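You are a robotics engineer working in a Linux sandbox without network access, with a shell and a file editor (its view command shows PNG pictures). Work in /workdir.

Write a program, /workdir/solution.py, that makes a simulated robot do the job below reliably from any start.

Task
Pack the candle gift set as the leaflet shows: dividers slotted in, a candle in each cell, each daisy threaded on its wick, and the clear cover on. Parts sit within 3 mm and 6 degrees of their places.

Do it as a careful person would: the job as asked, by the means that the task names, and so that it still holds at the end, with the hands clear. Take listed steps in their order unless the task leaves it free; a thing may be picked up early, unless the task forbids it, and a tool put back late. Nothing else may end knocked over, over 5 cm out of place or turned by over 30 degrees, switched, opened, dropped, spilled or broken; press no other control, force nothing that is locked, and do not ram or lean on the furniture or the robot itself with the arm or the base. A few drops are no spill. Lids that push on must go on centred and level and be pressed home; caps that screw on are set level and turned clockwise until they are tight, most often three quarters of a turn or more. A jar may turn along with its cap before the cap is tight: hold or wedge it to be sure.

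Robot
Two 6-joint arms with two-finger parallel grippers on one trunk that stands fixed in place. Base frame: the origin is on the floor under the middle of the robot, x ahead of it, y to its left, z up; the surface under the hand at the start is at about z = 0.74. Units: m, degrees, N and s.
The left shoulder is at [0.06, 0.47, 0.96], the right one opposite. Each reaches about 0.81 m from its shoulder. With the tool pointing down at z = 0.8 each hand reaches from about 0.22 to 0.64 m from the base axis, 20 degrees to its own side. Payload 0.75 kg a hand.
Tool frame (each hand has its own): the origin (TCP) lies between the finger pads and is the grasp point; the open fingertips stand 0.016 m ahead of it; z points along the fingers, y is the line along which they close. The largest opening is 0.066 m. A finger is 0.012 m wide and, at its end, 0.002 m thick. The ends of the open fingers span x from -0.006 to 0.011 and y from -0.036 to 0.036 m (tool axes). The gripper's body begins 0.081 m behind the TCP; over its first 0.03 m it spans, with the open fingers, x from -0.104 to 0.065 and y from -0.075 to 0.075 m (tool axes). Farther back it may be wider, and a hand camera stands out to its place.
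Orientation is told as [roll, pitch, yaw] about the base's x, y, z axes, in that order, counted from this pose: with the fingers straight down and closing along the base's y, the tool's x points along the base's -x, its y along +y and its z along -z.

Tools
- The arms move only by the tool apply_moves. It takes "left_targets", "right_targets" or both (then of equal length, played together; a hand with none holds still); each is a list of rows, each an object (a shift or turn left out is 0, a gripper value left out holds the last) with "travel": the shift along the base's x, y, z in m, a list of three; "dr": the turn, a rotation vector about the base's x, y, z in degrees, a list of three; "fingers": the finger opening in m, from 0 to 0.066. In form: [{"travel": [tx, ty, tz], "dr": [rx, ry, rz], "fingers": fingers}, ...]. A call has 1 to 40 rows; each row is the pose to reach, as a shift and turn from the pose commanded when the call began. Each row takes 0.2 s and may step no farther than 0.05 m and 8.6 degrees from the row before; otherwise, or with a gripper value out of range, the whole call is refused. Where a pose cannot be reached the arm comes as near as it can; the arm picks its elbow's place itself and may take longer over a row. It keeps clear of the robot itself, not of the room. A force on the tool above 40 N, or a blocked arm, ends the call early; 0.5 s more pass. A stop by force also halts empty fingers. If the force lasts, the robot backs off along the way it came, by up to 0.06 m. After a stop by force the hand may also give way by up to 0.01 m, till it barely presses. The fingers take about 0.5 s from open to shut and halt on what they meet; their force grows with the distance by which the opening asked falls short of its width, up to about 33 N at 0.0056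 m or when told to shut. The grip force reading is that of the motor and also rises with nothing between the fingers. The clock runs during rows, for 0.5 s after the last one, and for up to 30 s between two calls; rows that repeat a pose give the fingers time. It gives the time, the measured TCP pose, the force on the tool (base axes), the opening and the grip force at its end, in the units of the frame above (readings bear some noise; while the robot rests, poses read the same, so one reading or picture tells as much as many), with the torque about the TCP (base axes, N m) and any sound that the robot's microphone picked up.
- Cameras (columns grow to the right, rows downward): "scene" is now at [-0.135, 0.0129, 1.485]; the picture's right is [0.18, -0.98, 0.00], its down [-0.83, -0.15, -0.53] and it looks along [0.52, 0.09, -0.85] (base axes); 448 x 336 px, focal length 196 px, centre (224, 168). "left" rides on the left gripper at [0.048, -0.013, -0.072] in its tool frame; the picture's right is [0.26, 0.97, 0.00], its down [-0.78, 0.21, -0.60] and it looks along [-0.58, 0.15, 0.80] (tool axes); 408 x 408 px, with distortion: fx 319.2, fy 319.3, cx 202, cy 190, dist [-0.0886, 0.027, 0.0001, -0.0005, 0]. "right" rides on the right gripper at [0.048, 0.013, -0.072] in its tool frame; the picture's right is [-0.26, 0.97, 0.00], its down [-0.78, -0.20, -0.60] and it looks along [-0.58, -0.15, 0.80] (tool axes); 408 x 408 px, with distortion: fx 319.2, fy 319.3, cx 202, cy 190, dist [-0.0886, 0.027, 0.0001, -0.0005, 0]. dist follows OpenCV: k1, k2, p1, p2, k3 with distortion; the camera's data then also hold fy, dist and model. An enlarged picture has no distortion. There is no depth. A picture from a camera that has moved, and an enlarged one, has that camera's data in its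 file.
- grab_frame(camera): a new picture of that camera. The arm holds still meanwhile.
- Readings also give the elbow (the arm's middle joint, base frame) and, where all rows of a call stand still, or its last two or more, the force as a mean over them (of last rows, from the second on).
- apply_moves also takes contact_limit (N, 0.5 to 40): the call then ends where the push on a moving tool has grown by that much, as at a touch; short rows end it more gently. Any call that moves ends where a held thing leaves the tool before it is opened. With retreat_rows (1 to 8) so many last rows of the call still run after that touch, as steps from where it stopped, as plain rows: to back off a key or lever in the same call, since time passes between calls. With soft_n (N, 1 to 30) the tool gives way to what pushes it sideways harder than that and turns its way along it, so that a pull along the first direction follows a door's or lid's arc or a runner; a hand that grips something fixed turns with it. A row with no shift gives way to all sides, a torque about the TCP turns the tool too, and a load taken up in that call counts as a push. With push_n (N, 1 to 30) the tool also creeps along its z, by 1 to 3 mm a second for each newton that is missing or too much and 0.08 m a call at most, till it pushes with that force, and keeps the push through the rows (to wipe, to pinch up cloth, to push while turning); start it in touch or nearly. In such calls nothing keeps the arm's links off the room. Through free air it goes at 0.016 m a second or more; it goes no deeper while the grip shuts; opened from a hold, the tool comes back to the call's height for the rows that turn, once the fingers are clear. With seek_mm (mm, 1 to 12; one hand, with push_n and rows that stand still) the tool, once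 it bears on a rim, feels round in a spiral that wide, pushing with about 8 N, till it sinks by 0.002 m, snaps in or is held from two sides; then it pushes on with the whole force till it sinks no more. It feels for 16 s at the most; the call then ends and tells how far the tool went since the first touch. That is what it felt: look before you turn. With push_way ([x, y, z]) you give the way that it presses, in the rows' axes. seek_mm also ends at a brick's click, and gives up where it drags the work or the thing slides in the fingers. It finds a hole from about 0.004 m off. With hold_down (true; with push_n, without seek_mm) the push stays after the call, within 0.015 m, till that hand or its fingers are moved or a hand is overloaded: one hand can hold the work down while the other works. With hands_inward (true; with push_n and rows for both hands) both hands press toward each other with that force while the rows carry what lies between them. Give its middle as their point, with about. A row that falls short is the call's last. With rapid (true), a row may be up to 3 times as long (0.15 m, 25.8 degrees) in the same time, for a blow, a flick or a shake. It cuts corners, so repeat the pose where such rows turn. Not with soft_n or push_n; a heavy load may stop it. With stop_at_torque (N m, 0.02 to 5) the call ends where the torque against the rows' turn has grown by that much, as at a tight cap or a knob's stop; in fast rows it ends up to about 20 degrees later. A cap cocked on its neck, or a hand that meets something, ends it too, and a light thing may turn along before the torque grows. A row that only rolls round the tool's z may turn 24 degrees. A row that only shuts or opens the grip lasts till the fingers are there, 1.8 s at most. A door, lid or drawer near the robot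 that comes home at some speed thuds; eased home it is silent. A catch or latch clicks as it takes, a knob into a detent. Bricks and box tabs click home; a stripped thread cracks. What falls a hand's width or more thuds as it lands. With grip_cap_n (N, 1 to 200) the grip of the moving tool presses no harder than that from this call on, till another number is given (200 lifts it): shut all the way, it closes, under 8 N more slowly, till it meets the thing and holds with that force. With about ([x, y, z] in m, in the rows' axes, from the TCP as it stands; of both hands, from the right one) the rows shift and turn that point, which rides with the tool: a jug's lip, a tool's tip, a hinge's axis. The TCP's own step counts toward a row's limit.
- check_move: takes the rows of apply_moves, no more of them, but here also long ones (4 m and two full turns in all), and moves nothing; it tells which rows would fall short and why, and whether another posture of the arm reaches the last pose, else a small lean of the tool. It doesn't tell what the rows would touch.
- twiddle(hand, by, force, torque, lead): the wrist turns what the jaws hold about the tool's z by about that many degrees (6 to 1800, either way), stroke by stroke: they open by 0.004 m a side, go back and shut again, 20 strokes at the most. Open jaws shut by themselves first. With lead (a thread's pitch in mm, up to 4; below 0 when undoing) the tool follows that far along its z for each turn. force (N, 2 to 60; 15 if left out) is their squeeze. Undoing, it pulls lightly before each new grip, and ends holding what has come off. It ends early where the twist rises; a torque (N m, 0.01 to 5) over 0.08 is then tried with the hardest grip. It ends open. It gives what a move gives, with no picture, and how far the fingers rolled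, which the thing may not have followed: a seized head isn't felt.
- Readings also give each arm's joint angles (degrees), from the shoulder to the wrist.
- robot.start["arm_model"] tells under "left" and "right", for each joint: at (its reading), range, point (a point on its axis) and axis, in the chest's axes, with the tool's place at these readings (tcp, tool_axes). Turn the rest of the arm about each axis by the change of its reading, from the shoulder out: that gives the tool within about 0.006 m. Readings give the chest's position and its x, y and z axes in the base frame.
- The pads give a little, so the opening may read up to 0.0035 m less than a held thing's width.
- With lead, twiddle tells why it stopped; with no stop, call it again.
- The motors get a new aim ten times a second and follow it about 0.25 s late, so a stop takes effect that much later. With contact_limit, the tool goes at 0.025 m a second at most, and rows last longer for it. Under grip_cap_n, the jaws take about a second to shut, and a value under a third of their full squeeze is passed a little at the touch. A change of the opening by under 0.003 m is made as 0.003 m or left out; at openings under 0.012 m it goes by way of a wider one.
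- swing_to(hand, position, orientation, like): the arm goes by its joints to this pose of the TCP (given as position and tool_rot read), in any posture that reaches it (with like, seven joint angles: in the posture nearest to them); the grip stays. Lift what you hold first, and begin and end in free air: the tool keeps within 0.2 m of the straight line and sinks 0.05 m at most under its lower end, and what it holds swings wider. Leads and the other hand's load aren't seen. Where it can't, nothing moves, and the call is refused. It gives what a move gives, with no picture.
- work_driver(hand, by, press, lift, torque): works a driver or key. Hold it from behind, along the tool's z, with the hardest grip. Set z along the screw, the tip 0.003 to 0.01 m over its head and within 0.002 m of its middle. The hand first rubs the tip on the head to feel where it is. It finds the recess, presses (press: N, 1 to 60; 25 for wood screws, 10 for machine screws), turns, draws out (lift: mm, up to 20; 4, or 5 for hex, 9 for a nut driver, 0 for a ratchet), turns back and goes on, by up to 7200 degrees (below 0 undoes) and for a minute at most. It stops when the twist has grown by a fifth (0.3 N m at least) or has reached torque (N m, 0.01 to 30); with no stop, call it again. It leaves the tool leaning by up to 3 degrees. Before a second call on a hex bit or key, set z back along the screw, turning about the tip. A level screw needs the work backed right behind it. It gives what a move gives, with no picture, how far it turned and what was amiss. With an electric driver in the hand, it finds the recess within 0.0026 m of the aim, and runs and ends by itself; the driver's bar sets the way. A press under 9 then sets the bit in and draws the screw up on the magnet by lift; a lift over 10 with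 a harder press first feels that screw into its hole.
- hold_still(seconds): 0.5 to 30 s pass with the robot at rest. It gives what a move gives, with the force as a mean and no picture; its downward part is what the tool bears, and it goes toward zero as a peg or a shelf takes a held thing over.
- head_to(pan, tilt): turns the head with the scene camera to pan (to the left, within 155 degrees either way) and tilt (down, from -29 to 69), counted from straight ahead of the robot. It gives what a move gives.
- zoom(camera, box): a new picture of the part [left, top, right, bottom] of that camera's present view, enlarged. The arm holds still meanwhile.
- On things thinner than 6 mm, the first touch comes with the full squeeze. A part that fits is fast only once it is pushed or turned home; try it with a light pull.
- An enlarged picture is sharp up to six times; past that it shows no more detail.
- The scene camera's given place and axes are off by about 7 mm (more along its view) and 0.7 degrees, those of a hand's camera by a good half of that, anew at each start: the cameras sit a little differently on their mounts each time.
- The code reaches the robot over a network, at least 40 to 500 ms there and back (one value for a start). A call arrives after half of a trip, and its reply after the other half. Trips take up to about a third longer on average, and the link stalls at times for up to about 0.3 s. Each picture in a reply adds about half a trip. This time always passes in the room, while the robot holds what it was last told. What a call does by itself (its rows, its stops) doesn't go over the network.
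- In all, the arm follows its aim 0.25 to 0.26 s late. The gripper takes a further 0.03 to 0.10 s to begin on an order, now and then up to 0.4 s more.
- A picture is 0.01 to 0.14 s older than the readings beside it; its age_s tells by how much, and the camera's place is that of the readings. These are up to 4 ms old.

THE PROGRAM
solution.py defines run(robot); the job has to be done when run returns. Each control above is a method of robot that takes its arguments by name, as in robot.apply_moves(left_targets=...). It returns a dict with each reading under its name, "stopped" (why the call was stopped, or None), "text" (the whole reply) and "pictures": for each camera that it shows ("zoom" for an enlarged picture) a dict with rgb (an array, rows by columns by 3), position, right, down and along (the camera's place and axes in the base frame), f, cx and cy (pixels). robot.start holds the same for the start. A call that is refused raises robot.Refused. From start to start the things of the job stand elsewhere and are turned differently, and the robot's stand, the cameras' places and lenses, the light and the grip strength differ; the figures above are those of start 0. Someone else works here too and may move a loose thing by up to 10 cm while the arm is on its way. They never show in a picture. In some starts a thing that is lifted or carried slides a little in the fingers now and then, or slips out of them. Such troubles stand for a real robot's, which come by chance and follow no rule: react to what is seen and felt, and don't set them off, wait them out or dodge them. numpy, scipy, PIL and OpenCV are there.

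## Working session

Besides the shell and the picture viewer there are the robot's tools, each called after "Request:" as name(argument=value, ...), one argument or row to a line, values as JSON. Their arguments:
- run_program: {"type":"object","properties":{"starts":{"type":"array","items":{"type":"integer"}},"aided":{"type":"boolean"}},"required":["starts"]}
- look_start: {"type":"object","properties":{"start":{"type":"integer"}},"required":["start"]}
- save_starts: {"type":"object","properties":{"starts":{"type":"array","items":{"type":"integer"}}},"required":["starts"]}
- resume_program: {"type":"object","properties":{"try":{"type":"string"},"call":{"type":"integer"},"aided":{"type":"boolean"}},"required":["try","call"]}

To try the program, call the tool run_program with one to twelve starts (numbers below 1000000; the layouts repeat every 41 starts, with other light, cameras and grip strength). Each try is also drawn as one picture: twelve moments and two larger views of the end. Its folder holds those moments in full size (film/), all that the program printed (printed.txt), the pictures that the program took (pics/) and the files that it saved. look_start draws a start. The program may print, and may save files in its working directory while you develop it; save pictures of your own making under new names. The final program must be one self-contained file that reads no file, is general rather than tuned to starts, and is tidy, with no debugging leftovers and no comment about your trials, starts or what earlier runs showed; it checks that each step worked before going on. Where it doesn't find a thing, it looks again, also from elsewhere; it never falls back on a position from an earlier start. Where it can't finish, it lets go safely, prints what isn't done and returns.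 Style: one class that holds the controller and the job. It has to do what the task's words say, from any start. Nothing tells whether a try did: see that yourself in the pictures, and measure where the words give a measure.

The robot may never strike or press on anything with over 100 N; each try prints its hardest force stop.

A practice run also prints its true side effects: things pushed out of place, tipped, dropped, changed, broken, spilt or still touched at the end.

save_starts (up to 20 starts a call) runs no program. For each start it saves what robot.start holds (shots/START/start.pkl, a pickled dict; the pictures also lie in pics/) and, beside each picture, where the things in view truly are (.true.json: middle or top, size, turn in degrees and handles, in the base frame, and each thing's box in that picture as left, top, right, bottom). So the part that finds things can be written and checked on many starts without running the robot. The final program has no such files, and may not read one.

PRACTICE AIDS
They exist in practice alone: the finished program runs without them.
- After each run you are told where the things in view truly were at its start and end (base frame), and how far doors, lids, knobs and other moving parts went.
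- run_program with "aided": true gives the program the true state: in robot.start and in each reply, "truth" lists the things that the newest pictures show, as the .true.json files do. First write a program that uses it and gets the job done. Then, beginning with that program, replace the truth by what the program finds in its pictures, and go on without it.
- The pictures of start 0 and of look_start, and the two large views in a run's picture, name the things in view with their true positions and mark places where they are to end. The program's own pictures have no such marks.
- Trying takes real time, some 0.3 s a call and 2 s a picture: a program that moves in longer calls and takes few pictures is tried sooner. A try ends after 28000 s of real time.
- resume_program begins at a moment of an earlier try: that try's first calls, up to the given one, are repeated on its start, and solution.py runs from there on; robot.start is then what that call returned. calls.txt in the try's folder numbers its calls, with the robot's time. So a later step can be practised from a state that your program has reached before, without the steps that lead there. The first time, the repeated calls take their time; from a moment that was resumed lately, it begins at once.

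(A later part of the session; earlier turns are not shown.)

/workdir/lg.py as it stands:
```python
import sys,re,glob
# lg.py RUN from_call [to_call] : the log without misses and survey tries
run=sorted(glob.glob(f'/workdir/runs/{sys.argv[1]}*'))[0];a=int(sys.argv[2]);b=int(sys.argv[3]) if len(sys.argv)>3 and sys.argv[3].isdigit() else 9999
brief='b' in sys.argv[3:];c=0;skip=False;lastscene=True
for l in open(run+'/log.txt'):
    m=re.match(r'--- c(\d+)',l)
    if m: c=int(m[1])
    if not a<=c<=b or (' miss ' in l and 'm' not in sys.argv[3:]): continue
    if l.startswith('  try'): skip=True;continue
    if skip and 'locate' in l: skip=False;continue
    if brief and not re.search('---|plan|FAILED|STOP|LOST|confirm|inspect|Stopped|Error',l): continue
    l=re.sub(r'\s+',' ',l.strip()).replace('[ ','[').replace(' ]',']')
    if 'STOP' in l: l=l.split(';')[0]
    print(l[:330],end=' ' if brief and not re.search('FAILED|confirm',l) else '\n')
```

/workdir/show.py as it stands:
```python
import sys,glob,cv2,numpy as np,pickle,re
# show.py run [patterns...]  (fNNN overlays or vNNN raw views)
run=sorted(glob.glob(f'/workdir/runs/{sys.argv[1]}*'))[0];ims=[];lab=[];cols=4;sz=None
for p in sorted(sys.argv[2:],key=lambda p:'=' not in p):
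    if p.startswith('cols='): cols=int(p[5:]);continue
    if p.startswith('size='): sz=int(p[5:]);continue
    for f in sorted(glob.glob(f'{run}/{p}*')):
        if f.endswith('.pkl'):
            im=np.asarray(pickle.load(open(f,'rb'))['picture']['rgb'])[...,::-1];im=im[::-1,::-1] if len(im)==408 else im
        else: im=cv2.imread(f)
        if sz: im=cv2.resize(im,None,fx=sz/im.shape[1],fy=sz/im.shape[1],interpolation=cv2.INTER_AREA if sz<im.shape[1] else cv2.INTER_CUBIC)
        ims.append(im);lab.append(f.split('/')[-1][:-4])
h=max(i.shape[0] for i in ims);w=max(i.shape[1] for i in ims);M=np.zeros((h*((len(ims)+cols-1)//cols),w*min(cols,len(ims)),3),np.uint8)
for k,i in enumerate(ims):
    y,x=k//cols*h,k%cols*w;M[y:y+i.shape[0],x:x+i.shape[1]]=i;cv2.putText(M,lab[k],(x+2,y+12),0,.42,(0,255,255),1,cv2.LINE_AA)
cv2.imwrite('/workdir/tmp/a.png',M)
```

Request:
run_program(
  starts=[0,2,4,6,9,11,12,13,14,16,17,18],
  aided=true,
)

```text
start 0: the program ran to its end; ended at 1210 s after 610 calls; force stops 0; side effects: none; picture: runs/040_start0/film.png
truly, at the start (base frame, m): long divider middle [0.406, 0.08, 0.766], turned -90.0 degrees; short divider middle [0.365, 0.235, 0.766], turned -90.0 degrees; short divider middle [0.365, 0.08, 0.766], turned -90.0 degrees; short divider middle [0.365, -0.075, 0.766], turned -90.0 degrees; ivory tulip candle middle [0.314, -0.01, 0.783], turned 86.0 degrees; ivory tulip candle middle [0.572, -0.118, 0.783], turned 153.0 degrees; teal wax daisy middle [0.329, 0.226, 0.753], turned -74.0 degrees; ivory tulip candle middle [0.577, -0.304, 0.783], turned -73.0 degrees; pink wax daisy middle [0.297, 0.124, 0.753], turned -70.0 degrees; lilac tulip candle middle [0.517, -0.196, 0.783], turned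 176.0 degrees; lilac tulip candle middle [0.364, -0.242, 0.783], turned -2.0 degrees; ivory tulip candle middle [0.424, -0.302, 0.783], turned 12.0 degrees; ivory tulip candle middle [0.485, -0.099, 0.783], turned 77.0 degrees; teal wax daisy middle [0.398, 0.279, 0.753], turned 143.0 degrees; ivory tulip candle middle [0.605, -0.203, 0.783], turned -89.0 degrees; orange wax daisy middle [0.304, -0.179, 0.753], turned 47.0 degrees
truly, at the end (base frame, m): long divider middle [0.513, 0.08, 0.771], turned 90.0 degrees; short divider middle [0.513, 0.08, 0.771], turned 0.0 degrees; short divider middle [0.514, 0.018, 0.771], turned 0.0 degrees; short divider middle [0.513, 0.142, 0.771], turned 0.0 degrees; ivory tulip candle middle [0.543, 0.048, 0.788], turned 103.0 degrees; orange wax daisy middle [0.544, 0.174, 0.807], turned -168.0 degrees; ivory tulip candle middle [0.482, 0.048, 0.788], turned 14.0 degrees; teal wax daisy middle [0.482, 0.048, 0.807], turned -45.0 degrees; ivory tulip candle middle [0.544, 0.174, 0.788], turned -14.0 degrees; pink wax daisy middle [0.544, 0.047, 0.807], turned -85.0 degrees; lilac tulip candle middle [0.544, -0.013, 0.788], turned -165.0 degrees; lilac tulip candle middle [0.483, 0.173, 0.788], turned 30.0 degrees; ivory tulip candle middle [0.481, 0.111, 0.788], turned -135.0 degrees; pink wax daisy middle [0.481, 0.11, 0.807], turned -127.0 degrees; ivory tulip candle middle [0.482, -0.013, 0.788], turned 75.0 degrees; teal wax daisy middle [0.546, 0.111, 0.807], turned 82.0 degrees
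The gift set is packed.
t1208 cpu 159 tries [0, 0, 0, 0, 0, 0, 0, 2, 0, 0, 0, 0, 0, 0, 0, 0, 0, 0, 0]

start 2: the program ran to its end; ended at 729 s after 480 calls; force stops 0; side effects: none; picture: runs/040_start2/film.png
truly, at the start (base frame, m): long divider middle [0.356, 0.23, 0.766], turned -90.0 degrees; short divider middle [0.315, 0.385, 0.766], turned -90.0 degrees; short divider middle [0.315, 0.23, 0.766], turned -90.0 degrees; short divider middle [0.315, 0.075, 0.766], turned -90.0 degrees; ivory tulip candle middle [0.528, 0.03, 0.783], turned -90.0 degrees; orange wax daisy middle [0.397, 0.407, 0.753], turned 40.0 degrees; ivory tulip candle middle [0.55, -0.083, 0.783], turned 163.0 degrees; teal wax daisy middle [0.268, 0.32, 0.753], turned -90.0 degrees; ivory tulip candle middle [0.519, -0.156, 0.783], turned 81.0 degrees; pink wax daisy middle [0.268, 0.26, 0.753], turned -90.0 degrees; lilac tulip candle middle [0.45, 0.03, 0.783], turned -90.0 degrees; lilac tulip candle middle [0.45, -0.048, 0.783], turned -90.0 degrees; ivory tulip candle middle [0.376, 0.042, 0.783], turned -103.0 degrees; pink wax daisy middle [0.268, 0.2, 0.753], turned -90.0 degrees; ivory tulip candle middle [0.327, -0.058, 0.783], turned -170.0 degrees; teal wax daisy middle [0.268, 0.14, 0.753], turned -90.0 degrees
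truly, at the end (base frame, m): long divider middle [0.463, 0.23, 0.771], turned -90.0 degrees; short divider middle [0.463, 0.292, 0.771], turned 0.0 degrees; short divider middle [0.463, 0.168, 0.771], turned 0.0 degrees; short divider middle [0.463, 0.23, 0.771], turned 0.0 degrees; ivory tulip candle middle [0.493, 0.198, 0.788], turned -90.0 degrees; orange wax daisy middle [0.495, 0.323, 0.807], turned 40.0 degrees; ivory tulip candle middle [0.493, 0.261, 0.788], turned -135.0 degrees; teal wax daisy middle [0.492, 0.262, 0.807], turned -72.0 degrees; ivory tulip candle middle [0.494, 0.324, 0.788], turned -165.0 degrees; pink wax daisy middle [0.431, 0.261, 0.807], turned -75.0 degrees; lilac tulip candle middle [0.432, 0.325, 0.788], turned -88.0 degrees; lilac tulip candle middle [0.494, 0.139, 0.788], turned 0.0 degrees; ivory tulip candle middle [0.433, 0.137, 0.788], turned -90.0 degrees; pink wax daisy middle [0.494, 0.198, 0.807], turned -75.0 degrees; ivory tulip candle middle [0.431, 0.2, 0.788], turned -150.0 degrees; teal wax daisy middle [0.431, 0.201, 0.807], turned -62.0 degrees
The gift set is packed.
t729 cpu 132 tries [0, 0, 0, 0, 1, 0, 0, 0, 0, 0, 0, 0, 0, 0, 0, 0, 0, 0, 0]

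start 4: the program ran to its end; ended at 948 s after 579 calls; force stops 0; side effects: none; picture: runs/040_start4/film.png
truly, at the start (base frame, m): long divider middle [0.406, 0.18, 0.766], turned -90.0 degrees; short divider middle [0.365, 0.335, 0.766], turned -90.0 degrees; short divider middle [0.365, 0.18, 0.766], turned -90.0 degrees; short divider middle [0.365, 0.025, 0.766], turned -90.0 degrees; ivory tulip candle middle [0.578, -0.02, 0.783], turned -90.0 degrees; ivory tulip candle middle [0.58, -0.149, 0.783], turned -65.0 degrees; teal wax daisy middle [0.297, 0.162, 0.753], turned 93.0 degrees; ivory tulip candle middle [0.299, -0.07, 0.783], turned 172.0 degrees; lilac tulip candle middle [0.482, -0.065, 0.783], turned 80.0 degrees; lilac tulip candle middle [0.382, -0.159, 0.783], turned 84.0 degrees; ivory tulip candle middle [0.451, -0.186, 0.783], turned 59.0 degrees; ivory tulip candle middle [0.422, -0.02, 0.783], turned -90.0 degrees; teal wax daisy middle [0.319, 0.048, 0.753], turned 119.0 degrees; ivory tulip candle middle [0.422, -0.098, 0.783], turned -90.0 degrees; orange wax daisy middle [0.51, -0.118, 0.753], turned 92.0 degrees; clear cover middle [0.517, 0.55, 0.799], turned -38.0 degrees
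truly, at the end (base frame, m): long divider middle [0.513, 0.179, 0.771], turned -90.0 degrees; short divider middle [0.513, 0.241, 0.771], turned 0.0 degrees; short divider middle [0.512, 0.117, 0.771], turned 0.0 degrees; short divider middle [0.513, 0.179, 0.771], turned 0.0 degrees; ivory tulip candle middle [0.544, 0.148, 0.788], turned -135.0 degrees; orange wax daisy middle [0.543, 0.272, 0.807], turned -82.0 degrees; ivory tulip candle middle [0.481, 0.209, 0.788], turned -30.0 degrees; teal wax daisy middle [0.481, 0.149, 0.807], turned 95.0 degrees; ivory tulip candle middle [0.544, 0.272, 0.788], turned -75.0 degrees; pink wax daisy middle [0.482, 0.21, 0.807], turned 174.0 degrees; lilac tulip candle middle [0.543, 0.086, 0.788], turned 90.0 degrees; lilac tulip candle middle [0.479, 0.271, 0.788], turned 91.0 degrees; ivory tulip candle middle [0.545, 0.209, 0.788], turned 105.0 degrees; pink wax daisy middle [0.544, 0.149, 0.807], turned -143.0 degrees; ivory tulip candle middle [0.483, 0.086, 0.788], turned -75.0 degrees; teal wax daisy middle [0.544, 0.208, 0.807], turned 164.0 degrees
The gift set is packed.
t946 cpu 160 tries [0, 0, 0, 0, 0, 0, 0, 0, 1, 0, 0, 2, 0, 0, 0, 0, 0, 0, 0]

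start 6: the program ran to its end; ended at 880 s after 592 calls; force stops 0; side effects: none; picture: runs/040_start6/film.png
truly, at the start (base frame, m): long divider middle [0.406, 0.18, 0.766], turned -90.0 degrees; short divider middle [0.365, 0.335, 0.766], turned -90.0 degrees; short divider middle [0.365, 0.18, 0.766], turned -90.0 degrees; short divider middle [0.365, 0.025, 0.766], turned -90.0 degrees; ivory tulip candle middle [0.567, -0.036, 0.783], turned 87.0 degrees; orange wax daisy middle [0.288, 0.327, 0.751], turned 93.0 degrees; ivory tulip candle middle [0.503, -0.096, 0.783], turned -165.0 degrees; teal wax daisy middle [0.411, 0.389, 0.753], turned 176.0 degrees; ivory tulip candle middle [0.638, -0.249, 0.759], turned -148.0 degrees; pink wax daisy middle [0.331, -0.041, 0.753], turned -25.0 degrees; lilac tulip candle middle [0.404, -0.195, 0.783], turned -2.0 degrees; lilac tulip candle middle [0.406, -0.111, 0.783], turned -51.0 degrees; ivory tulip candle middle [0.605, -0.109, 0.783], turned 147.0 degrees; pink wax daisy middle [0.305, 0.192, 0.753], turned -54.0 degrees; ivory tulip candle middle [0.41, -0.033, 0.783], turned -68.0 degrees; teal wax daisy middle [0.337, -0.124, 0.753], turned 131.0 degrees
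truly, at the end (base frame, m): long divider middle [0.515, 0.179, 0.771], turned -90.0 degrees; short divider middle [0.515, 0.241, 0.771], turned 0.0 degrees; short divider middle [0.515, 0.117, 0.771], turned 0.0 degrees; short divider middle [0.515, 0.179, 0.771], turned 0.0 degrees; ivory tulip candle middle [0.545, 0.146, 0.788], turned 60.0 degrees; orange wax daisy middle [0.546, 0.272, 0.807], turned 141.0 degrees; ivory tulip candle middle [0.484, 0.209, 0.788], turned -165.0 degrees; teal wax daisy middle [0.483, 0.149, 0.807], turned 74.0 degrees; ivory tulip candle middle [0.547, 0.209, 0.788], turned 16.0 degrees; pink wax daisy middle [0.485, 0.209, 0.807], turned 20.0 degrees; lilac tulip candle middle [0.485, 0.271, 0.788], turned 25.0 degrees; lilac tulip candle middle [0.547, 0.085, 0.788], turned -31.0 degrees; ivory tulip candle middle [0.546, 0.271, 0.788], turned -75.0 degrees; pink wax daisy middle [0.546, 0.146, 0.807], turned -41.0 degrees; ivory tulip candle middle [0.484, 0.149, 0.788], turned -58.0 degrees; teal wax daisy middle [0.547, 0.209, 0.807], turned 162.0 degrees
The gift set is packed.
t879 cpu 163 tries [0, 0, 0, 0, 0, 0, 0, 0, 1, 0, 0, 0, 0, 0, 0, 0, 0, 0, 0]

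start 9: the program ran to its end; ended at 1240 s after 871 calls; force stops 0; side effects: none; picture: runs/040_start9/film.png
truly, at the start (base frame, m): long divider middle [0.406, 0.18, 0.766], turned -90.0 degrees; short divider middle [0.365, 0.335, 0.766], turned -90.0 degrees; short divider middle [0.365, 0.18, 0.766], turned -90.0 degrees; short divider middle [0.365, 0.025, 0.766], turned -90.0 degrees; ivory tulip candle middle [0.41, -0.092, 0.783], turned 110.0 degrees; orange wax daisy middle [0.307, 0.254, 0.753], turned -52.0 degrees; ivory tulip candle middle [0.61, -0.095, 0.783], turned -21.0 degrees; teal wax daisy middle [0.411, 0.336, 0.753], turned 5.0 degrees; ivory tulip candle middle [0.575, -0.267, 0.759], turned -23.0 degrees; pink wax daisy middle [0.41, 0.384, 0.753], turned -84.0 degrees; lilac tulip candle middle [0.38, -0.174, 0.783], turned 97.0 degrees; lilac tulip candle middle [0.446, -0.012, 0.783], turned -35.0 degrees; ivory tulip candle middle [0.311, -0.075, 0.783], turned -30.0 degrees; pink wax daisy middle [0.314, 0.39, 0.753], turned -82.0 degrees; ivory tulip candle middle [0.308, 0.173, 0.783], turned 74.0 degrees; teal wax daisy middle [0.309, 0.039, 0.753], turned 26.0 degrees
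truly, at the end (base frame, m): long divider middle [0.513, 0.18, 0.771], turned -90.0 degrees; short divider middle [0.513, 0.18, 0.771], turned 0.0 degrees; short divider middle [0.513, 0.118, 0.771], turned 0.0 degrees; short divider middle [0.513, 0.242, 0.771], turned 0.0 degrees; ivory tulip candle middle [0.484, 0.086, 0.788], turned 120.0 degrees; orange wax daisy middle [0.543, 0.272, 0.807], turned -24.0 degrees; ivory tulip candle middle [0.543, 0.212, 0.788], turned 30.0 degrees; teal wax daisy middle [0.482, 0.15, 0.807], turned -11.0 degrees; ivory tulip candle middle [0.542, 0.148, 0.788], turned 135.0 degrees; pink wax daisy middle [0.543, 0.148, 0.807], turned -158.0 degrees; lilac tulip candle middle [0.481, 0.273, 0.788], turned 104.0 degrees; lilac tulip candle middle [0.545, 0.088, 0.788], turned -29.0 degrees; ivory tulip candle middle [0.544, 0.273, 0.788], turned 74.0 degrees; pink wax daisy middle [0.482, 0.211, 0.807], turned -112.0 degrees; ivory tulip candle middle [0.483, 0.149, 0.788], turned 60.0 degrees; teal wax daisy middle [0.543, 0.211, 0.807], turned 55.0 degrees
Stopped: a candle could not be brought to its place
Not packed: ivory candle, ivory candle, ribbon cover
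t974 cpu 384 tries [0, 0, 0, 0, 0, 0, 6, 0, 6, 1, 0, 1, 0, 0, 0, 0, 0, 0, 1]

start 11: the program ran to its end; ended at 962 s after 583 calls; force stops 0; side effects: none; picture: runs/040_start11/film.png
truly, at the start (base frame, m): long divider middle [0.406, 0.08, 0.766], turned -90.0 degrees; short divider middle [0.365, 0.235, 0.766], turned -90.0 degrees; short divider middle [0.365, 0.08, 0.766], turned -90.0 degrees; short divider middle [0.365, -0.075, 0.766], turned -90.0 degrees; ivory tulip candle middle [0.609, -0.207, 0.783], turned -59.0 degrees; orange wax daisy middle [0.301, 0.007, 0.753], turned -82.0 degrees; ivory tulip candle middle [0.306, -0.213, 0.783], turned -13.0 degrees; teal wax daisy middle [0.557, 0.244, 0.753], turned -120.0 degrees; ivory tulip candle middle [0.663, -0.313, 0.758], turned 105.0 degrees; pink wax daisy middle [0.318, 0.11, 0.753], turned -90.0 degrees; lilac tulip candle middle [0.5, -0.12, 0.783], turned -90.0 degrees; lilac tulip candle middle [0.406, -0.187, 0.783], turned -180.0 degrees; ivory tulip candle middle [0.515, -0.281, 0.783], turned 86.0 degrees; pink wax daisy middle [0.318, 0.05, 0.753], turned -90.0 degrees; ivory tulip candle middle [0.5, -0.19, 0.783], turned 148.0 degrees; teal wax daisy middle [0.312, -0.155, 0.753], turned 88.0 degrees
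truly, at the end (base frame, m): long divider middle [0.513, 0.08, 0.771], turned -90.0 degrees; short divider middle [0.513, 0.08, 0.771], turned 0.0 degrees; short divider middle [0.513, 0.018, 0.771], turned 0.0 degrees; short divider middle [0.513, 0.142, 0.771], turned 0.0 degrees; ivory tulip candle middle [0.482, 0.048, 0.788], turned -47.0 degrees; orange wax daisy middle [0.482, -0.014, 0.807], turned -68.0 degrees; ivory tulip candle middle [0.483, 0.111, 0.788], turned 0.0 degrees; teal wax daisy middle [0.482, 0.048, 0.807], turned -121.0 degrees; ivory tulip candle middle [0.482, -0.014, 0.788], turned 149.0 degrees; pink wax daisy middle [0.483, 0.112, 0.807], turned -64.0 degrees; lilac tulip candle middle [0.543, -0.013, 0.788], turned -105.0 degrees; lilac tulip candle middle [0.481, 0.173, 0.788], turned -151.0 degrees; ivory tulip candle middle [0.545, 0.112, 0.788], turned 135.0 degrees; pink wax daisy middle [0.544, 0.051, 0.807], turned -62.0 degrees; ivory tulip candle middle [0.544, 0.051, 0.788], turned 164.0 degrees; teal wax daisy middle [0.546, 0.111, 0.807], turned 134.0 degrees
The gift set is packed.
t961 cpu 152 tries [0, 0, 0, 0, 0, 2, 0, 0, 0, 0, 0, 0, 0, 0, 0, 0, 0, 0, 0]

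start 12: the program ran to its end; ended at 900 s after 629 calls; force stops 0; side effects: none; picture: runs/040_start12/film.png
truly, at the start (base frame, m): long divider middle [0.406, 0.18, 0.766], turned -90.0 degrees; short divider middle [0.365, 0.335, 0.766], turned -90.0 degrees; short divider middle [0.365, 0.18, 0.766], turned -90.0 degrees; short divider middle [0.365, 0.025, 0.766], turned -90.0 degrees; ivory tulip candle middle [0.521, -0.163, 0.783], turned 91.0 degrees; ivory tulip candle middle [0.571, -0.077, 0.783], turned -59.0 degrees; teal wax daisy middle [0.299, 0.135, 0.753], turned -135.0 degrees; ivory tulip candle middle [0.585, -0.155, 0.783], turned 69.0 degrees; lilac tulip candle middle [0.5, -0.02, 0.783], turned -90.0 degrees; lilac tulip candle middle [0.5, -0.098, 0.783], turned -90.0 degrees; ivory tulip candle middle [0.391, -0.208, 0.783], turned 36.0 degrees; pink wax daisy middle [0.306, 0.399, 0.753], turned -47.0 degrees; ivory tulip candle middle [0.422, -0.02, 0.783], turned -90.0 degrees; teal wax daisy middle [0.319, -0.111, 0.753], turned -4.0 degrees; ivory tulip candle middle [0.415, -0.132, 0.783], turned -38.0 degrees; orange wax daisy middle [0.307, -0.033, 0.753], turned 168.0 degrees
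truly, at the end (base frame, m): long divider middle [0.513, 0.18, 0.771], turned -90.0 degrees; short divider middle [0.513, 0.242, 0.771], turned 0.0 degrees; short divider middle [0.513, 0.118, 0.771], turned 0.0 degrees; short divider middle [0.513, 0.18, 0.771], turned 0.0 degrees; ivory tulip candle middle [0.543, 0.213, 0.788], turned -120.0 degrees; orange wax daisy middle [0.544, 0.274, 0.807], turned -104.0 degrees; ivory tulip candle middle [0.543, 0.148, 0.788], turned -15.0 degrees; teal wax daisy middle [0.481, 0.149, 0.807], turned -75.0 degrees; ivory tulip candle middle [0.545, 0.273, 0.788], turned -148.0 degrees; pink wax daisy middle [0.543, 0.148, 0.807], turned 102.0 degrees; lilac tulip candle middle [0.545, 0.086, 0.788], turned -104.0 degrees; lilac tulip candle middle [0.481, 0.272, 0.788], turned -90.0 degrees; ivory tulip candle middle [0.481, 0.149, 0.788], turned 30.0 degrees; pink wax daisy middle [0.483, 0.211, 0.807], turned -63.0 degrees; ivory tulip candle middle [0.484, 0.086, 0.788], turned -75.0 degrees; teal wax daisy middle [0.543, 0.213, 0.807], turned 40.0 degrees
The gift set is packed.
t900 cpu 150 tries [0, 0, 0, 0, 0, 0, 0, 3, 2, 0, 0, 1, 0, 0, 0, 0, 0, 0, 0]

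start 13: the program ran to its end; ended at 944 s after 524 calls; force stops 0; side effects: none; picture: runs/040_start13/film.png
truly, at the start (base frame, m): long divider middle [0.406, 0.18, 0.766], turned -90.0 degrees; short divider middle [0.365, 0.335, 0.766], turned -90.0 degrees; short divider middle [0.365, 0.18, 0.766], turned -90.0 degrees; short divider middle [0.365, 0.025, 0.766], turned -90.0 degrees; ivory tulip candle middle [0.578, -0.02, 0.783], turned -90.0 degrees; orange wax daisy middle [0.322, 0.462, 0.753], turned 171.0 degrees; ivory tulip candle middle [0.414, -0.265, 0.758], turned -171.0 degrees; ivory tulip candle middle [0.548, -0.21, 0.783], turned 1.0 degrees; lilac tulip candle middle [0.46, 0.003, 0.783], turned -36.0 degrees; lilac tulip candle middle [0.543, -0.086, 0.783], turned 129.0 degrees; ivory tulip candle middle [0.461, -0.096, 0.783], turned 32.0 degrees; pink wax daisy middle [0.385, -0.069, 0.753], turned -11.0 degrees; ivory tulip candle middle [0.353, -0.15, 0.783], turned 10.0 degrees; teal wax daisy middle [0.318, 0.264, 0.753], turned -148.0 degrees; ivory tulip candle middle [0.31, -0.069, 0.783], turned 28.0 degrees; orange wax daisy middle [0.33, 0.029, 0.753], turned 0.0 degrees
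truly, at the end (base frame, m): long divider middle [0.514, 0.179, 0.771], turned -90.0 degrees; short divider middle [0.514, 0.179, 0.771], turned 0.0 degrees; short divider middle [0.514, 0.117, 0.771], turned 0.0 degrees; short divider middle [0.513, 0.241, 0.771], turned 0.0 degrees; ivory tulip candle middle [0.544, 0.148, 0.788], turned -90.0 degrees; orange wax daisy middle [0.543, 0.273, 0.807], turned -144.0 degrees; ivory tulip candle middle [0.545, 0.211, 0.788], turned -17.0 degrees; teal wax daisy middle [0.544, 0.211, 0.807], turned 62.0 degrees; ivory tulip candle middle [0.483, 0.086, 0.788], turned 2.0 degrees; pink wax daisy middle [0.543, 0.148, 0.807], turned 26.0 degrees; lilac tulip candle middle [0.546, 0.086, 0.788], turned -31.0 degrees; lilac tulip candle middle [0.483, 0.272, 0.788], turned 165.0 degrees; ivory tulip candle middle [0.482, 0.147, 0.788], turned 135.0 degrees; pink wax daisy middle [0.482, 0.209, 0.807], turned 20.0 degrees; ivory tulip candle middle [0.543, 0.272, 0.788], turned 30.0 degrees; teal wax daisy middle [0.483, 0.148, 0.807], turned -148.0 degrees
The gift set is packed.
t942 cpu 146 tries [0, 0, 0, 0, 0, 1, 0, 0, 1, 0, 0, 0, 0, 0, 0, 0, 0, 0, 0]

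start 14: the program ran to its end; ended at 847 s after 674 calls; force stops 0; side effects: none; picture: runs/040_start14/film.png
truly, at the start (base frame, m): long divider middle [0.406, 0.18, 0.766], turned -90.0 degrees; short divider middle [0.365, 0.335, 0.766], turned -90.0 degrees; short divider middle [0.365, 0.18, 0.766], turned -90.0 degrees; short divider middle [0.365, 0.025, 0.766], turned -90.0 degrees; ivory tulip candle middle [0.528, -0.015, 0.783], turned -77.0 degrees; ivory tulip candle middle [0.578, -0.098, 0.783], turned -90.0 degrees; ivory tulip candle middle [0.605, -0.164, 0.783], turned -118.0 degrees; pink wax daisy middle [0.301, 0.3, 0.753], turned 82.0 degrees; lilac tulip candle middle [0.394, -0.154, 0.783], turned 90.0 degrees; lilac tulip candle middle [0.426, -0.025, 0.783], turned 11.0 degrees; ivory tulip candle middle [0.484, -0.257, 0.758], turned -13.0 degrees; pink wax daisy middle [0.296, 0.142, 0.753], turned -83.0 degrees; ivory tulip candle middle [0.318, 0.208, 0.783], turned 31.0 degrees; teal wax daisy middle [0.304, 0.413, 0.753], turned -77.0 degrees; ivory tulip candle middle [0.513, -0.089, 0.783], turned -176.0 degrees; orange wax daisy middle [0.367, -0.097, 0.753], turned 6.0 degrees
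truly, at the end (base frame, m): long divider middle [0.513, 0.18, 0.771], turned -90.0 degrees; short divider middle [0.513, 0.18, 0.771], turned 0.0 degrees; short divider middle [0.513, 0.118, 0.771], turned 0.0 degrees; short divider middle [0.513, 0.242, 0.771], turned 0.0 degrees; ivory tulip candle middle [0.545, 0.149, 0.788], turned -76.0 degrees; orange wax daisy middle [0.543, 0.273, 0.807], turned 172.0 degrees; ivory tulip candle middle [0.482, 0.212, 0.788], turned -47.0 degrees; teal wax daisy middle [0.483, 0.149, 0.807], turned 5.0 degrees; ivory tulip candle middle [0.543, 0.273, 0.788], turned 14.0 degrees; pink wax daisy middle [0.483, 0.212, 0.807], turned 80.0 degrees; lilac tulip candle middle [0.543, 0.087, 0.788], turned 150.0 degrees; lilac tulip candle middle [0.481, 0.273, 0.788], turned 21.0 degrees; ivory tulip candle middle [0.481, 0.087, 0.788], turned 76.0 degrees; pink wax daisy middle [0.545, 0.149, 0.807], turned -55.0 degrees; ivory tulip candle middle [0.483, 0.15, 0.788], turned 30.0 degrees; teal wax daisy middle [0.544, 0.211, 0.807], turned -106.0 degrees
Stopped: a daisy could not be brought to its place
Not packed: orange daisy, ribbon cover
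t791 cpu 201 tries [0, 0, 0, 0, 2, 1, 0, 0, 0, 0, 0, 0, 6, 0, 0, 0, 0, 0, 0]

start 16: the program ran to its end; ended at 960 s after 635 calls; force stops 0; side effects: none; picture: runs/040_start16/film.png
truly, at the start (base frame, m): long divider middle [0.406, 0.08, 0.766], turned -90.0 degrees; short divider middle [0.365, 0.235, 0.766], turned -90.0 degrees; short divider middle [0.365, 0.08, 0.766], turned -90.0 degrees; short divider middle [0.365, -0.075, 0.766], turned -90.0 degrees; ivory tulip candle middle [0.578, -0.12, 0.783], turned -90.0 degrees; orange wax daisy middle [0.439, 0.277, 0.753], turned -97.0 degrees; ivory tulip candle middle [0.594, -0.185, 0.783], turned 60.0 degrees; teal wax daisy middle [0.319, -0.063, 0.753], turned -132.0 degrees; ivory tulip candle middle [0.578, -0.276, 0.783], turned -90.0 degrees; pink wax daisy middle [0.501, 0.245, 0.753], turned 136.0 degrees; lilac tulip candle middle [0.472, -0.095, 0.783], turned 100.0 degrees; lilac tulip candle middle [0.5, -0.198, 0.783], turned -90.0 degrees; ivory tulip candle middle [0.5, -0.276, 0.783], turned -90.0 degrees; pink wax daisy middle [0.294, 0.07, 0.753], turned -70.0 degrees; ivory tulip candle middle [0.405, -0.133, 0.783], turned -101.0 degrees; teal wax daisy middle [0.316, -0.188, 0.753], turned 14.0 degrees
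truly, at the end (base frame, m): long divider middle [0.513, 0.081, 0.771], turned 90.0 degrees; short divider middle [0.513, 0.08, 0.771], turned 0.0 degrees; short divider middle [0.513, 0.018, 0.771], turned 0.0 degrees; short divider middle [0.513, 0.142, 0.771], turned 0.0 degrees; ivory tulip candle middle [0.543, 0.111, 0.788], turned -106.0 degrees; orange wax daisy middle [0.544, 0.175, 0.807], turned -100.0 degrees; ivory tulip candle middle [0.483, 0.112, 0.788], turned 140.0 degrees; teal wax daisy middle [0.483, 0.049, 0.807], turned -90.0 degrees; ivory tulip candle middle [0.544, 0.047, 0.788], turned -30.0 degrees; pink wax daisy middle [0.545, 0.047, 0.807], turned -89.0 degrees; lilac tulip candle middle [0.544, -0.013, 0.788], turned 105.0 degrees; lilac tulip candle middle [0.481, 0.173, 0.788], turned -45.0 degrees; ivory tulip candle middle [0.482, 0.049, 0.788], turned -75.0 degrees; pink wax daisy middle [0.483, 0.112, 0.807], turned -50.0 degrees; ivory tulip candle middle [0.482, -0.014, 0.788], turned -106.0 degrees; teal wax daisy middle [0.543, 0.11, 0.807], turned 56.0 degrees
The gift set is packed.
t959 cpu 149 tries [0, 0, 0, 0, 0, 0, 1, 1, 0, 0, 0, 0, 1, 0, 0, 0, 0, 0, 0]

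start 17: the program ran to its end; ended at 1224 s after 767 calls; force stops 0; side effects: none; picture: runs/040_start17/film.png
truly, at the start (base frame, m): long divider middle [0.406, 0.08, 0.766], turned -90.0 degrees; short divider middle [0.365, 0.235, 0.766], turned -90.0 degrees; short divider middle [0.365, 0.08, 0.766], turned -90.0 degrees; short divider middle [0.365, -0.075, 0.766], turned -90.0 degrees; ivory tulip candle middle [0.578, -0.12, 0.783], turned -90.0 degrees; orange wax daisy middle [0.299, 0.088, 0.753], turned -163.0 degrees; ivory tulip candle middle [0.61, -0.218, 0.783], turned 38.0 degrees; teal wax daisy middle [0.487, 0.247, 0.753], turned 31.0 degrees; ivory tulip candle middle [0.649, -0.243, 0.758], turned -43.0 degrees; pink wax daisy middle [0.404, 0.249, 0.753], turned -1.0 degrees; lilac tulip candle middle [0.389, -0.199, 0.783], turned 22.0 degrees; lilac tulip candle middle [0.472, -0.154, 0.783], turned 28.0 degrees; ivory tulip candle middle [0.514, -0.367, 0.758], turned -138.0 degrees; ivory tulip candle middle [0.309, -0.196, 0.783], turned -4.0 degrees; teal wax daisy middle [0.287, 0.04, 0.751], turned 4.0 degrees; ivory tulip candle middle [0.407, -0.282, 0.783], turned 100.0 degrees
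truly, at the end (base frame, m): long divider middle [0.513, 0.08, 0.771], turned 90.0 degrees; short divider middle [0.514, 0.08, 0.771], turned 0.0 degrees; short divider middle [0.513, 0.018, 0.771], turned 0.0 degrees; short divider middle [0.514, 0.142, 0.771], turned 0.0 degrees; ivory tulip candle middle [0.482, -0.013, 0.788], turned -75.0 degrees; orange wax daisy middle [0.549, 0.176, 0.807], turned -143.0 degrees; ivory tulip candle middle [0.483, 0.049, 0.788], turned 90.0 degrees; teal wax daisy middle [0.483, 0.049, 0.807], turned 92.0 degrees; ivory tulip candle middle [0.549, 0.176, 0.788], turned 173.0 degrees; pink wax daisy middle [0.482, 0.112, 0.807], turned -19.0 degrees; lilac tulip candle middle [0.483, 0.174, 0.788], turned 58.0 degrees; lilac tulip candle middle [0.544, -0.015, 0.788], turned 42.0 degrees; ivory tulip candle middle [0.543, 0.048, 0.788], turned 90.0 degrees; pink wax daisy middle [0.542, 0.048, 0.807], turned -37.0 degrees; ivory tulip candle middle [0.545, 0.111, 0.788], turned 0.0 degrees; teal wax daisy middle [0.546, 0.11, 0.807], turned 154.0 degrees
Stopped: a candle could not be brought to its place
Not packed: ivory candle, orange daisy, ribbon cover
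t1222 cpu 259 tries [0, 0, 0, 0, 0, 0, 2, 0, 0, 0, 6, 0, 0, 0, 0, 0, 0, 2, 0]

start 18: the program ran to its end; ended at 853 s after 546 calls; force stops 0; side effects: none; picture: runs/040_start18/film.png
truly, at the start (base frame, m): long divider middle [0.406, 0.18, 0.766], turned -90.0 degrees; short divider middle [0.365, 0.335, 0.766], turned -90.0 degrees; short divider middle [0.365, 0.18, 0.766], turned -90.0 degrees; short divider middle [0.365, 0.025, 0.766], turned -90.0 degrees; ivory tulip candle middle [0.578, -0.02, 0.783], turned -90.0 degrees; ivory tulip candle middle [0.429, -0.214, 0.783], turned 29.0 degrees; teal wax daisy middle [0.305, 0.194, 0.753], turned -134.0 degrees; ivory tulip candle middle [0.503, -0.088, 0.783], turned -16.0 degrees; lilac tulip candle middle [0.584, -0.179, 0.783], turned 18.0 degrees; lilac tulip candle middle [0.578, -0.092, 0.783], turned 177.0 degrees; ivory tulip candle middle [0.5, -0.176, 0.783], turned -90.0 degrees; pink wax daisy middle [0.304, 0.086, 0.753], turned -60.0 degrees; ivory tulip candle middle [0.422, -0.02, 0.783], turned -90.0 degrees; teal wax daisy middle [0.355, -0.112, 0.753], turned 12.0 degrees; ivory tulip candle middle [0.422, -0.098, 0.783], turned -90.0 degrees; orange wax daisy middle [0.309, -0.089, 0.753], turned -23.0 degrees
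truly, at the end (base frame, m): long divider middle [0.513, 0.18, 0.771], turned -90.0 degrees; short divider middle [0.513, 0.18, 0.771], turned 0.0 degrees; short divider middle [0.513, 0.118, 0.771], turned 0.0 degrees; short divider middle [0.513, 0.242, 0.771], turned 0.0 degrees; ivory tulip candle middle [0.482, 0.149, 0.788], turned -121.0 degrees; orange wax daisy middle [0.545, 0.273, 0.807], turned -118.0 degrees; ivory tulip candle middle [0.544, 0.151, 0.788], turned 75.0 degrees; teal wax daisy middle [0.482, 0.149, 0.807], turned -120.0 degrees; ivory tulip candle middle [0.543, 0.212, 0.788], turned -18.0 degrees; pink wax daisy middle [0.48, 0.212, 0.807], turned 169.0 degrees; lilac tulip candle middle [0.482, 0.273, 0.788], turned 60.0 degrees; lilac tulip candle middle [0.545, 0.088, 0.788], turned -149.0 degrees; ivory tulip candle middle [0.544, 0.273, 0.788], turned 42.0 degrees; pink wax daisy middle [0.544, 0.151, 0.807], turned -16.0 degrees; ivory tulip candle middle [0.482, 0.087, 0.788], turned -135.0 degrees; teal wax daisy middle [0.543, 0.211, 0.807], turned 40.0 degrees
The gift set is packed.
t852 cpu 135 tries [0, 0, 0, 0, 0, 0, 2, 0, 0, 0, 0, 0, 0, 0, 0, 0, 0, 0, 0]
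```

```bash
cd /workdir; python3 score.py 040; python3 lg.py 040_start9 0 b | cut -c1-200 | tail -32
```

```text
040_start0 ['END t1208'] STOP 2 LOST 2 FAILED ['candle', 'candle']
     candle 2.0 0.9 0.9 1.0 1.5 1.0 1.0 | daisy 0.9 0.9 2.3 1.3 2.0 | div z[0, 0, 0, 0]
040_start11 ['END t961'] STOP 0 LOST 0 FAILED ['candle', 'candle']
     candle 1.0 1.0 1.0 1.0 1.0 1.4 2.0 | daisy 1.0 1.0 1.4 2.0 2.0 | div z[0, 0, 0, 0]
040_start12 ['END t900'] STOP 0 LOST 0 FAILED ['candle', 'candle', 'candle', 'candle', 'candle', 'candle']
     candle 2.2 1.4 1.0 1.4 1.4 1.0 2.2 | daisy 1.0 1.0 1.4 1.0 2.2 | div z[0, 0, 0, 0]
040_start13 ['END t942'] STOP 0 LOST 1 FAILED ['candle', 'candle']
     candle 1.0 0.9 0.6 0.6 1.0 1.3 1.0 | daisy 1.3 0.9 2.0 0.9 0.2 | div z[0, 0, 0, 0]
040_start14 ['END t791'] STOP 1 LOST 1 FAILED ['candle', 'candle', 'candle', 'daisy', 'daisy', 'daisy', 'daisy', 'daisy', 'daisy']
     candle 1.0 1.0 1.0 1.0 1.0 1.0 1.4 | daisy 1.0 1.0 1.4 1.0 0.0 | div z[0, 0, 0, 0]
040_start16 ['END t959'] STOP 0 LOST 0 FAILED ['candle', 'candle', 'daisy']
     candle 1.0 1.2 2.3 0.3 1.0 0.3 1.3 | daisy 1.7 1.0 2.5 1.2 1.6 | div z[0, 0, 0, 0]
040_start17 ['END t1222'] STOP 1 LOST 1 FAILED ['candle', 'candle', 'candle', 'daisy', 'daisy', 'candle', 'candle', 'candle', 'candle', 'candle']
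     candle 0.4 0.8 5.0 0.8 1.8 1.5 0.4 | daisy 5.0 0.8 1.1 2.4 1.5 | div z[0, 0, 0, 0]
040_start18 ['END t852'] STOP 0 LOST 0 FAILED ['candle', 'candle']
     candle 0.0 2.0 1.4 0.0 1.4 0.0 0.0 | daisy 1.0 0.0 2.2 2.0 1.0 | div z[0, 0, 0, 0]
040_start2 ['END t729'] STOP 0 LOST 0 FAILED ['candle']
     candle 1.4 1.0 1.0 2.0 2.0 1.0 1.4 | daisy 1.0 2.2 1.0 1.0 2.2 | div z[0, 0, 0, 0]
040_start4 ['END t946'] STOP 0 LOST 0 FAILED ['candle', 'candle', 'candle']
     candle 0.6 1.6 0.6 0.2 3.7 1.3 2.0 | daisy 1.5 0.9 0.2 1.3 1.7 | div z[0, 0, 0, 0]
040_start6 ['END t879'] STOP 0 LOST 0 FAILED ['candle']
     candle 2.2 1.0 1.4 1.4 1.4 1.0 1.0 | daisy 0.0 1.4 1.4 2.0 1.4 | div z[0, 0, 0, 0]
040_start9 ['END t974'] STOP 0 LOST 0 FAILED ['candle', 'candle', 'candle', 'candle', 'candle', 'cover', 'candle', 'candle', 'candle', 'candle', 'candle', 'candle', 'candle', 'candle', 'candle']
     candle 2.2 1.4 2.2 1.0 1.4 0.0 1.0 | daisy 1.4 1.0 1.4 0.0 1.0 | div z[0, 0, 0, 0]
--- c203 t328 plan candle ivory left direct [-205. -7. 0.] 0 confirm 3.1 [-2.4 1.8 1.4 -0.1 -0.1 0.]
FAILED candle ivory 0
--- c228 t354 plan candle ivory left direct [28. -30. 6.] 0 confirm 0.7 [0.1 0.6 0.5 0. -0. -0.]
--- c243 t382 plan candle ivory right relay [98. -275. -0.] 0 --- c258 t409 plan candle ivory left direct [-196. -195. 1.] 0 confirm 1.5 [0.9 1.2 0.5 0.1 -0. 0.]
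--- c274 t436 plan candle ivory left direct [-202. -255. 0.] 0 confirm 2.1 [-2. 0.6 0.2 -0.1 0. 0.]
FAILED candle ivory 0
--- c299 t464 plan candle ivory left direct [-33. 30. 5.] 0 confirm 1.0 [0.1 0.6 1.2 -0. 0. 0.]
--- c314 t493 plan candle lilac left direct [-133. -354. -0.] 0 FAILED candle lilac 0
--- c349 t553 plan candle ivory right relay [4. -353. -0.] 0 --- c362 t577 plan candle ivory left direct [-195. -225. 1.] 0 confirm 2.7 [-1.6 1.9 1.4 -0.1 -0. 0.]
FAILED candle ivory 1
--- c390 t611 plan candle ivory left direct [29. -32. 6.] 0 confirm 0.5 [-0.4 -0. 0.5 -0.1 0. 0.]
--- c405 t638 plan candle lilac left direct [-137. -351. 1.] 1 confirm 0.8 [-0.8 -0.3 0. -0. -0.1 0.]
--- c419 t663 plan candle ivory right relay [66. -413. 4.] 80 --- c434 t694 plan candle ivory left direct [-193. -227. 1.] 1 confirm 2.6 [2.4 -0. 1.4 0.1 0.1 -0.]
FAILED candle ivory 2
--- c462 t730 plan candle ivory left direct [29. -32. 6.] 0 confirm 2.4 [2.1 -0.2 1.5 0.1 0.1 -0.]
--- c476 t742 plan daisy orange right direct [41. -172. -1.] 0 confirm 1.0 [0.4 0.8 -0.7 -0. 0. 0.]
--- c491 t770 plan daisy pink left direct [-102. 205. -1.] 0 confirm 1.2 [0.9 0.6 -0.7 -0. 0. 0.]
--- c509 t804 plan daisy teal left direct [-101. 156. -1.] 0 confirm 0.6 [-0.3 0.5 -0.3 -0. -0. -0.]
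--- c524 t828 plan daisy teal left direct [-203. -141. -1.] 0 confirm 0.6 [0.1 -0.6 -0.2 -0. -0. -0.]
--- c543 t860 plan daisy pink left direct [-198. 210. -1.] 0 confirm 0.4 [-0.4 0.1 -0.1 0. -0. -0.]
--- c557 t882 plan daisy orange left direct [-205. 74. -1.] 0 confirm 0.8 [-0.7 -0.3 -0.2 -0. -0. -0.]
--- c583 t910 plan cover ribbon left direct [-92. 382. -0.] 1 confirm inf [0.5 -0.4 -0.4 0.1 -0.2 -0.2]
FAILED cover ribbon 0
inspect candle ivory 6.2 inspect candle ivory inf --- c642 t974 FAILED candle ivory 0
--- c667 t974 FAILED candle ivory 1
--- c692 t974 FAILED candle ivory 2
--- c717 t974 FAILED candle ivory 3
--- c742 t974 FAILED candle ivory 3
--- c767 t974 FAILED candle ivory 4
--- c792 t974 FAILED candle ivory 4
--- c817 t974 FAILED candle ivory 5
--- c842 t974 FAILED candle ivory 5
```

```bash
cd /workdir && python3 lg.py 040_start9 583 642 | cut -c1-200; ls runs/040_start9 | grep -E '^f.*v3(0[5-9]|1[0-9]|2[0-2])_' | tr '\n' ' '; python3 - <<'EOF'
import pickle
for t in pickle.load(open('/workdir/runs/040_start9/final.pk','rb')):
    if 'cover' in t['name'] or 'tray' in t['name']: print(t)
EOF
```

```text
--- c583 t910
plan cover ribbon left direct [-92. 382. -0.] 1
v249 locate 0.73 188 [0.18 1.09 -0.57] [0.34 0.02 0.44]
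c586 t922 left at grasp [-0.31 -0.01 1.66] [-0.14 0.16 -0.32] lean 0 open 49.7 0.0 [0.9, 0.6, 3.1]
c587 t923 left gripped [-0.4 -0.12 1.16] [-0.15 0.15 -0.22] lean 0 open 21.6 23.4 [-0.5, 0.2, 5.9]
c588 t925 left lifted [-0.76 0.46 -1.28] [-0.07 0.13 -0.03] lean 0 open 21.6 23.3 [0.7, 0.7, -7.3]
c589 t932 left hover [-0.8 -0.46 1.05] [0.05 0.25 0.04] lean 0 open 21.6 23.4 [5.6, -3.1, 0.2]
v250 tray 0.70 124 [-0.1 -0.23 -0.59] [0.02 -0.01 0.02]
watch 251 0.5045992115637319
watch 252 0.48548812664907653
v250 held 0.55 213 [-0.48 7.78 3.12] [0.37 0.41 -0.27]
c595 t942 left gate [1.51 -0.21 -0.56] [0.52 0.51 -0.02] lean 1 open 21.6 23.2 [-0.1, 0.5, 0.5]
watch 255 0.22077922077922077
v253 held 0.65 259 [0.49 -6.02 -3.28] [0.76 -0.22 0.2]
lined [1.2 -5. -4. 1.2 0.2 0.2]
c602 t955 left gate [0.59 -0.93 -1.09] [0.53 0.52 -0.01] lean 1 open 21.6 22.6 [-5.6, 3.0, -2.3]
watch 257 0.3902759526938239
watch 258 0.17735849056603772
v256 held 0.65 118 [0.36 0.27 -0.38] [0.33 -0.22 -0.06]
lined [-0. 0.9 -1.5 0.8 0.2 -0.1]
c606 t959 left sunk [0.08 0.07 0.08] [-0. -0. 0.] lean 1 open 21.6 22.8 [0.3, 0.1, 0.4]
watch 260 0.546485260770975
v261 held 0.65 346 [0.38 -0.7 -0.1] [-0.42 -0.21 0.07]
seated [0.6 -0.2 -0.3 0.2 -0.2 -0.2]
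v262 tray 0.60 115 [0.18 0.22 -0.42] [0.06 0.02 -0.06]
watch 263 0.5007385524372231
watch 264 0.5852090032154341
v262 locate 0.45 292 [0.83 -1.85 -0.43] [-1.23 -0.53 -0.31]
confirm inf [0.5 -0.4 -0.4 0.1 -0.2 -0.2]
FAILED cover ribbon 0
v265 tray 0.84 584 [-0.37 -0.35 -0.24] [-0.01 -0.05 0.04]
inspect candle ivory 6.2
inspect candle ivory inf
surveyed t974 ca.iv(25, -33) co.ri(1, 0) lack 1 0 0
survey cpu 23
--- c642 t974
FAILED candle ivory 0
v290 tray 0.84 591 [-0.05 0.08 -0.2] [0.02 -0.04 0.03]
surveyed t974 co.ri(3, 0) lack 2 0 0
survey cpu 22
f426_v312_locate.jpg f427_v315_tray.jpg f428_v315_locate.jpg f429_v315_locate.jpg f430_v315_locate.jpg f431_v315_locate.jpg f432_v315_locate.jpg f433_v315_locate.jpg f434_v315_locate.jpg f435_v315_locate.jpg f436_v315_locate.jpg f437_v315_locate.jpg f438_v317_locate.jpg 
```

```bash
cd /workdir && python3 show.py 040_start9 'f*_v250_held*' 'f*_v251_held*' 'f*_v253_held*' 'f*_v254_held*' 'f*_v262_loc*' 'f*_v263_loc*' 'f*_v264_loc*' v265 cols=4 size=448
```

```text
(no output)
```

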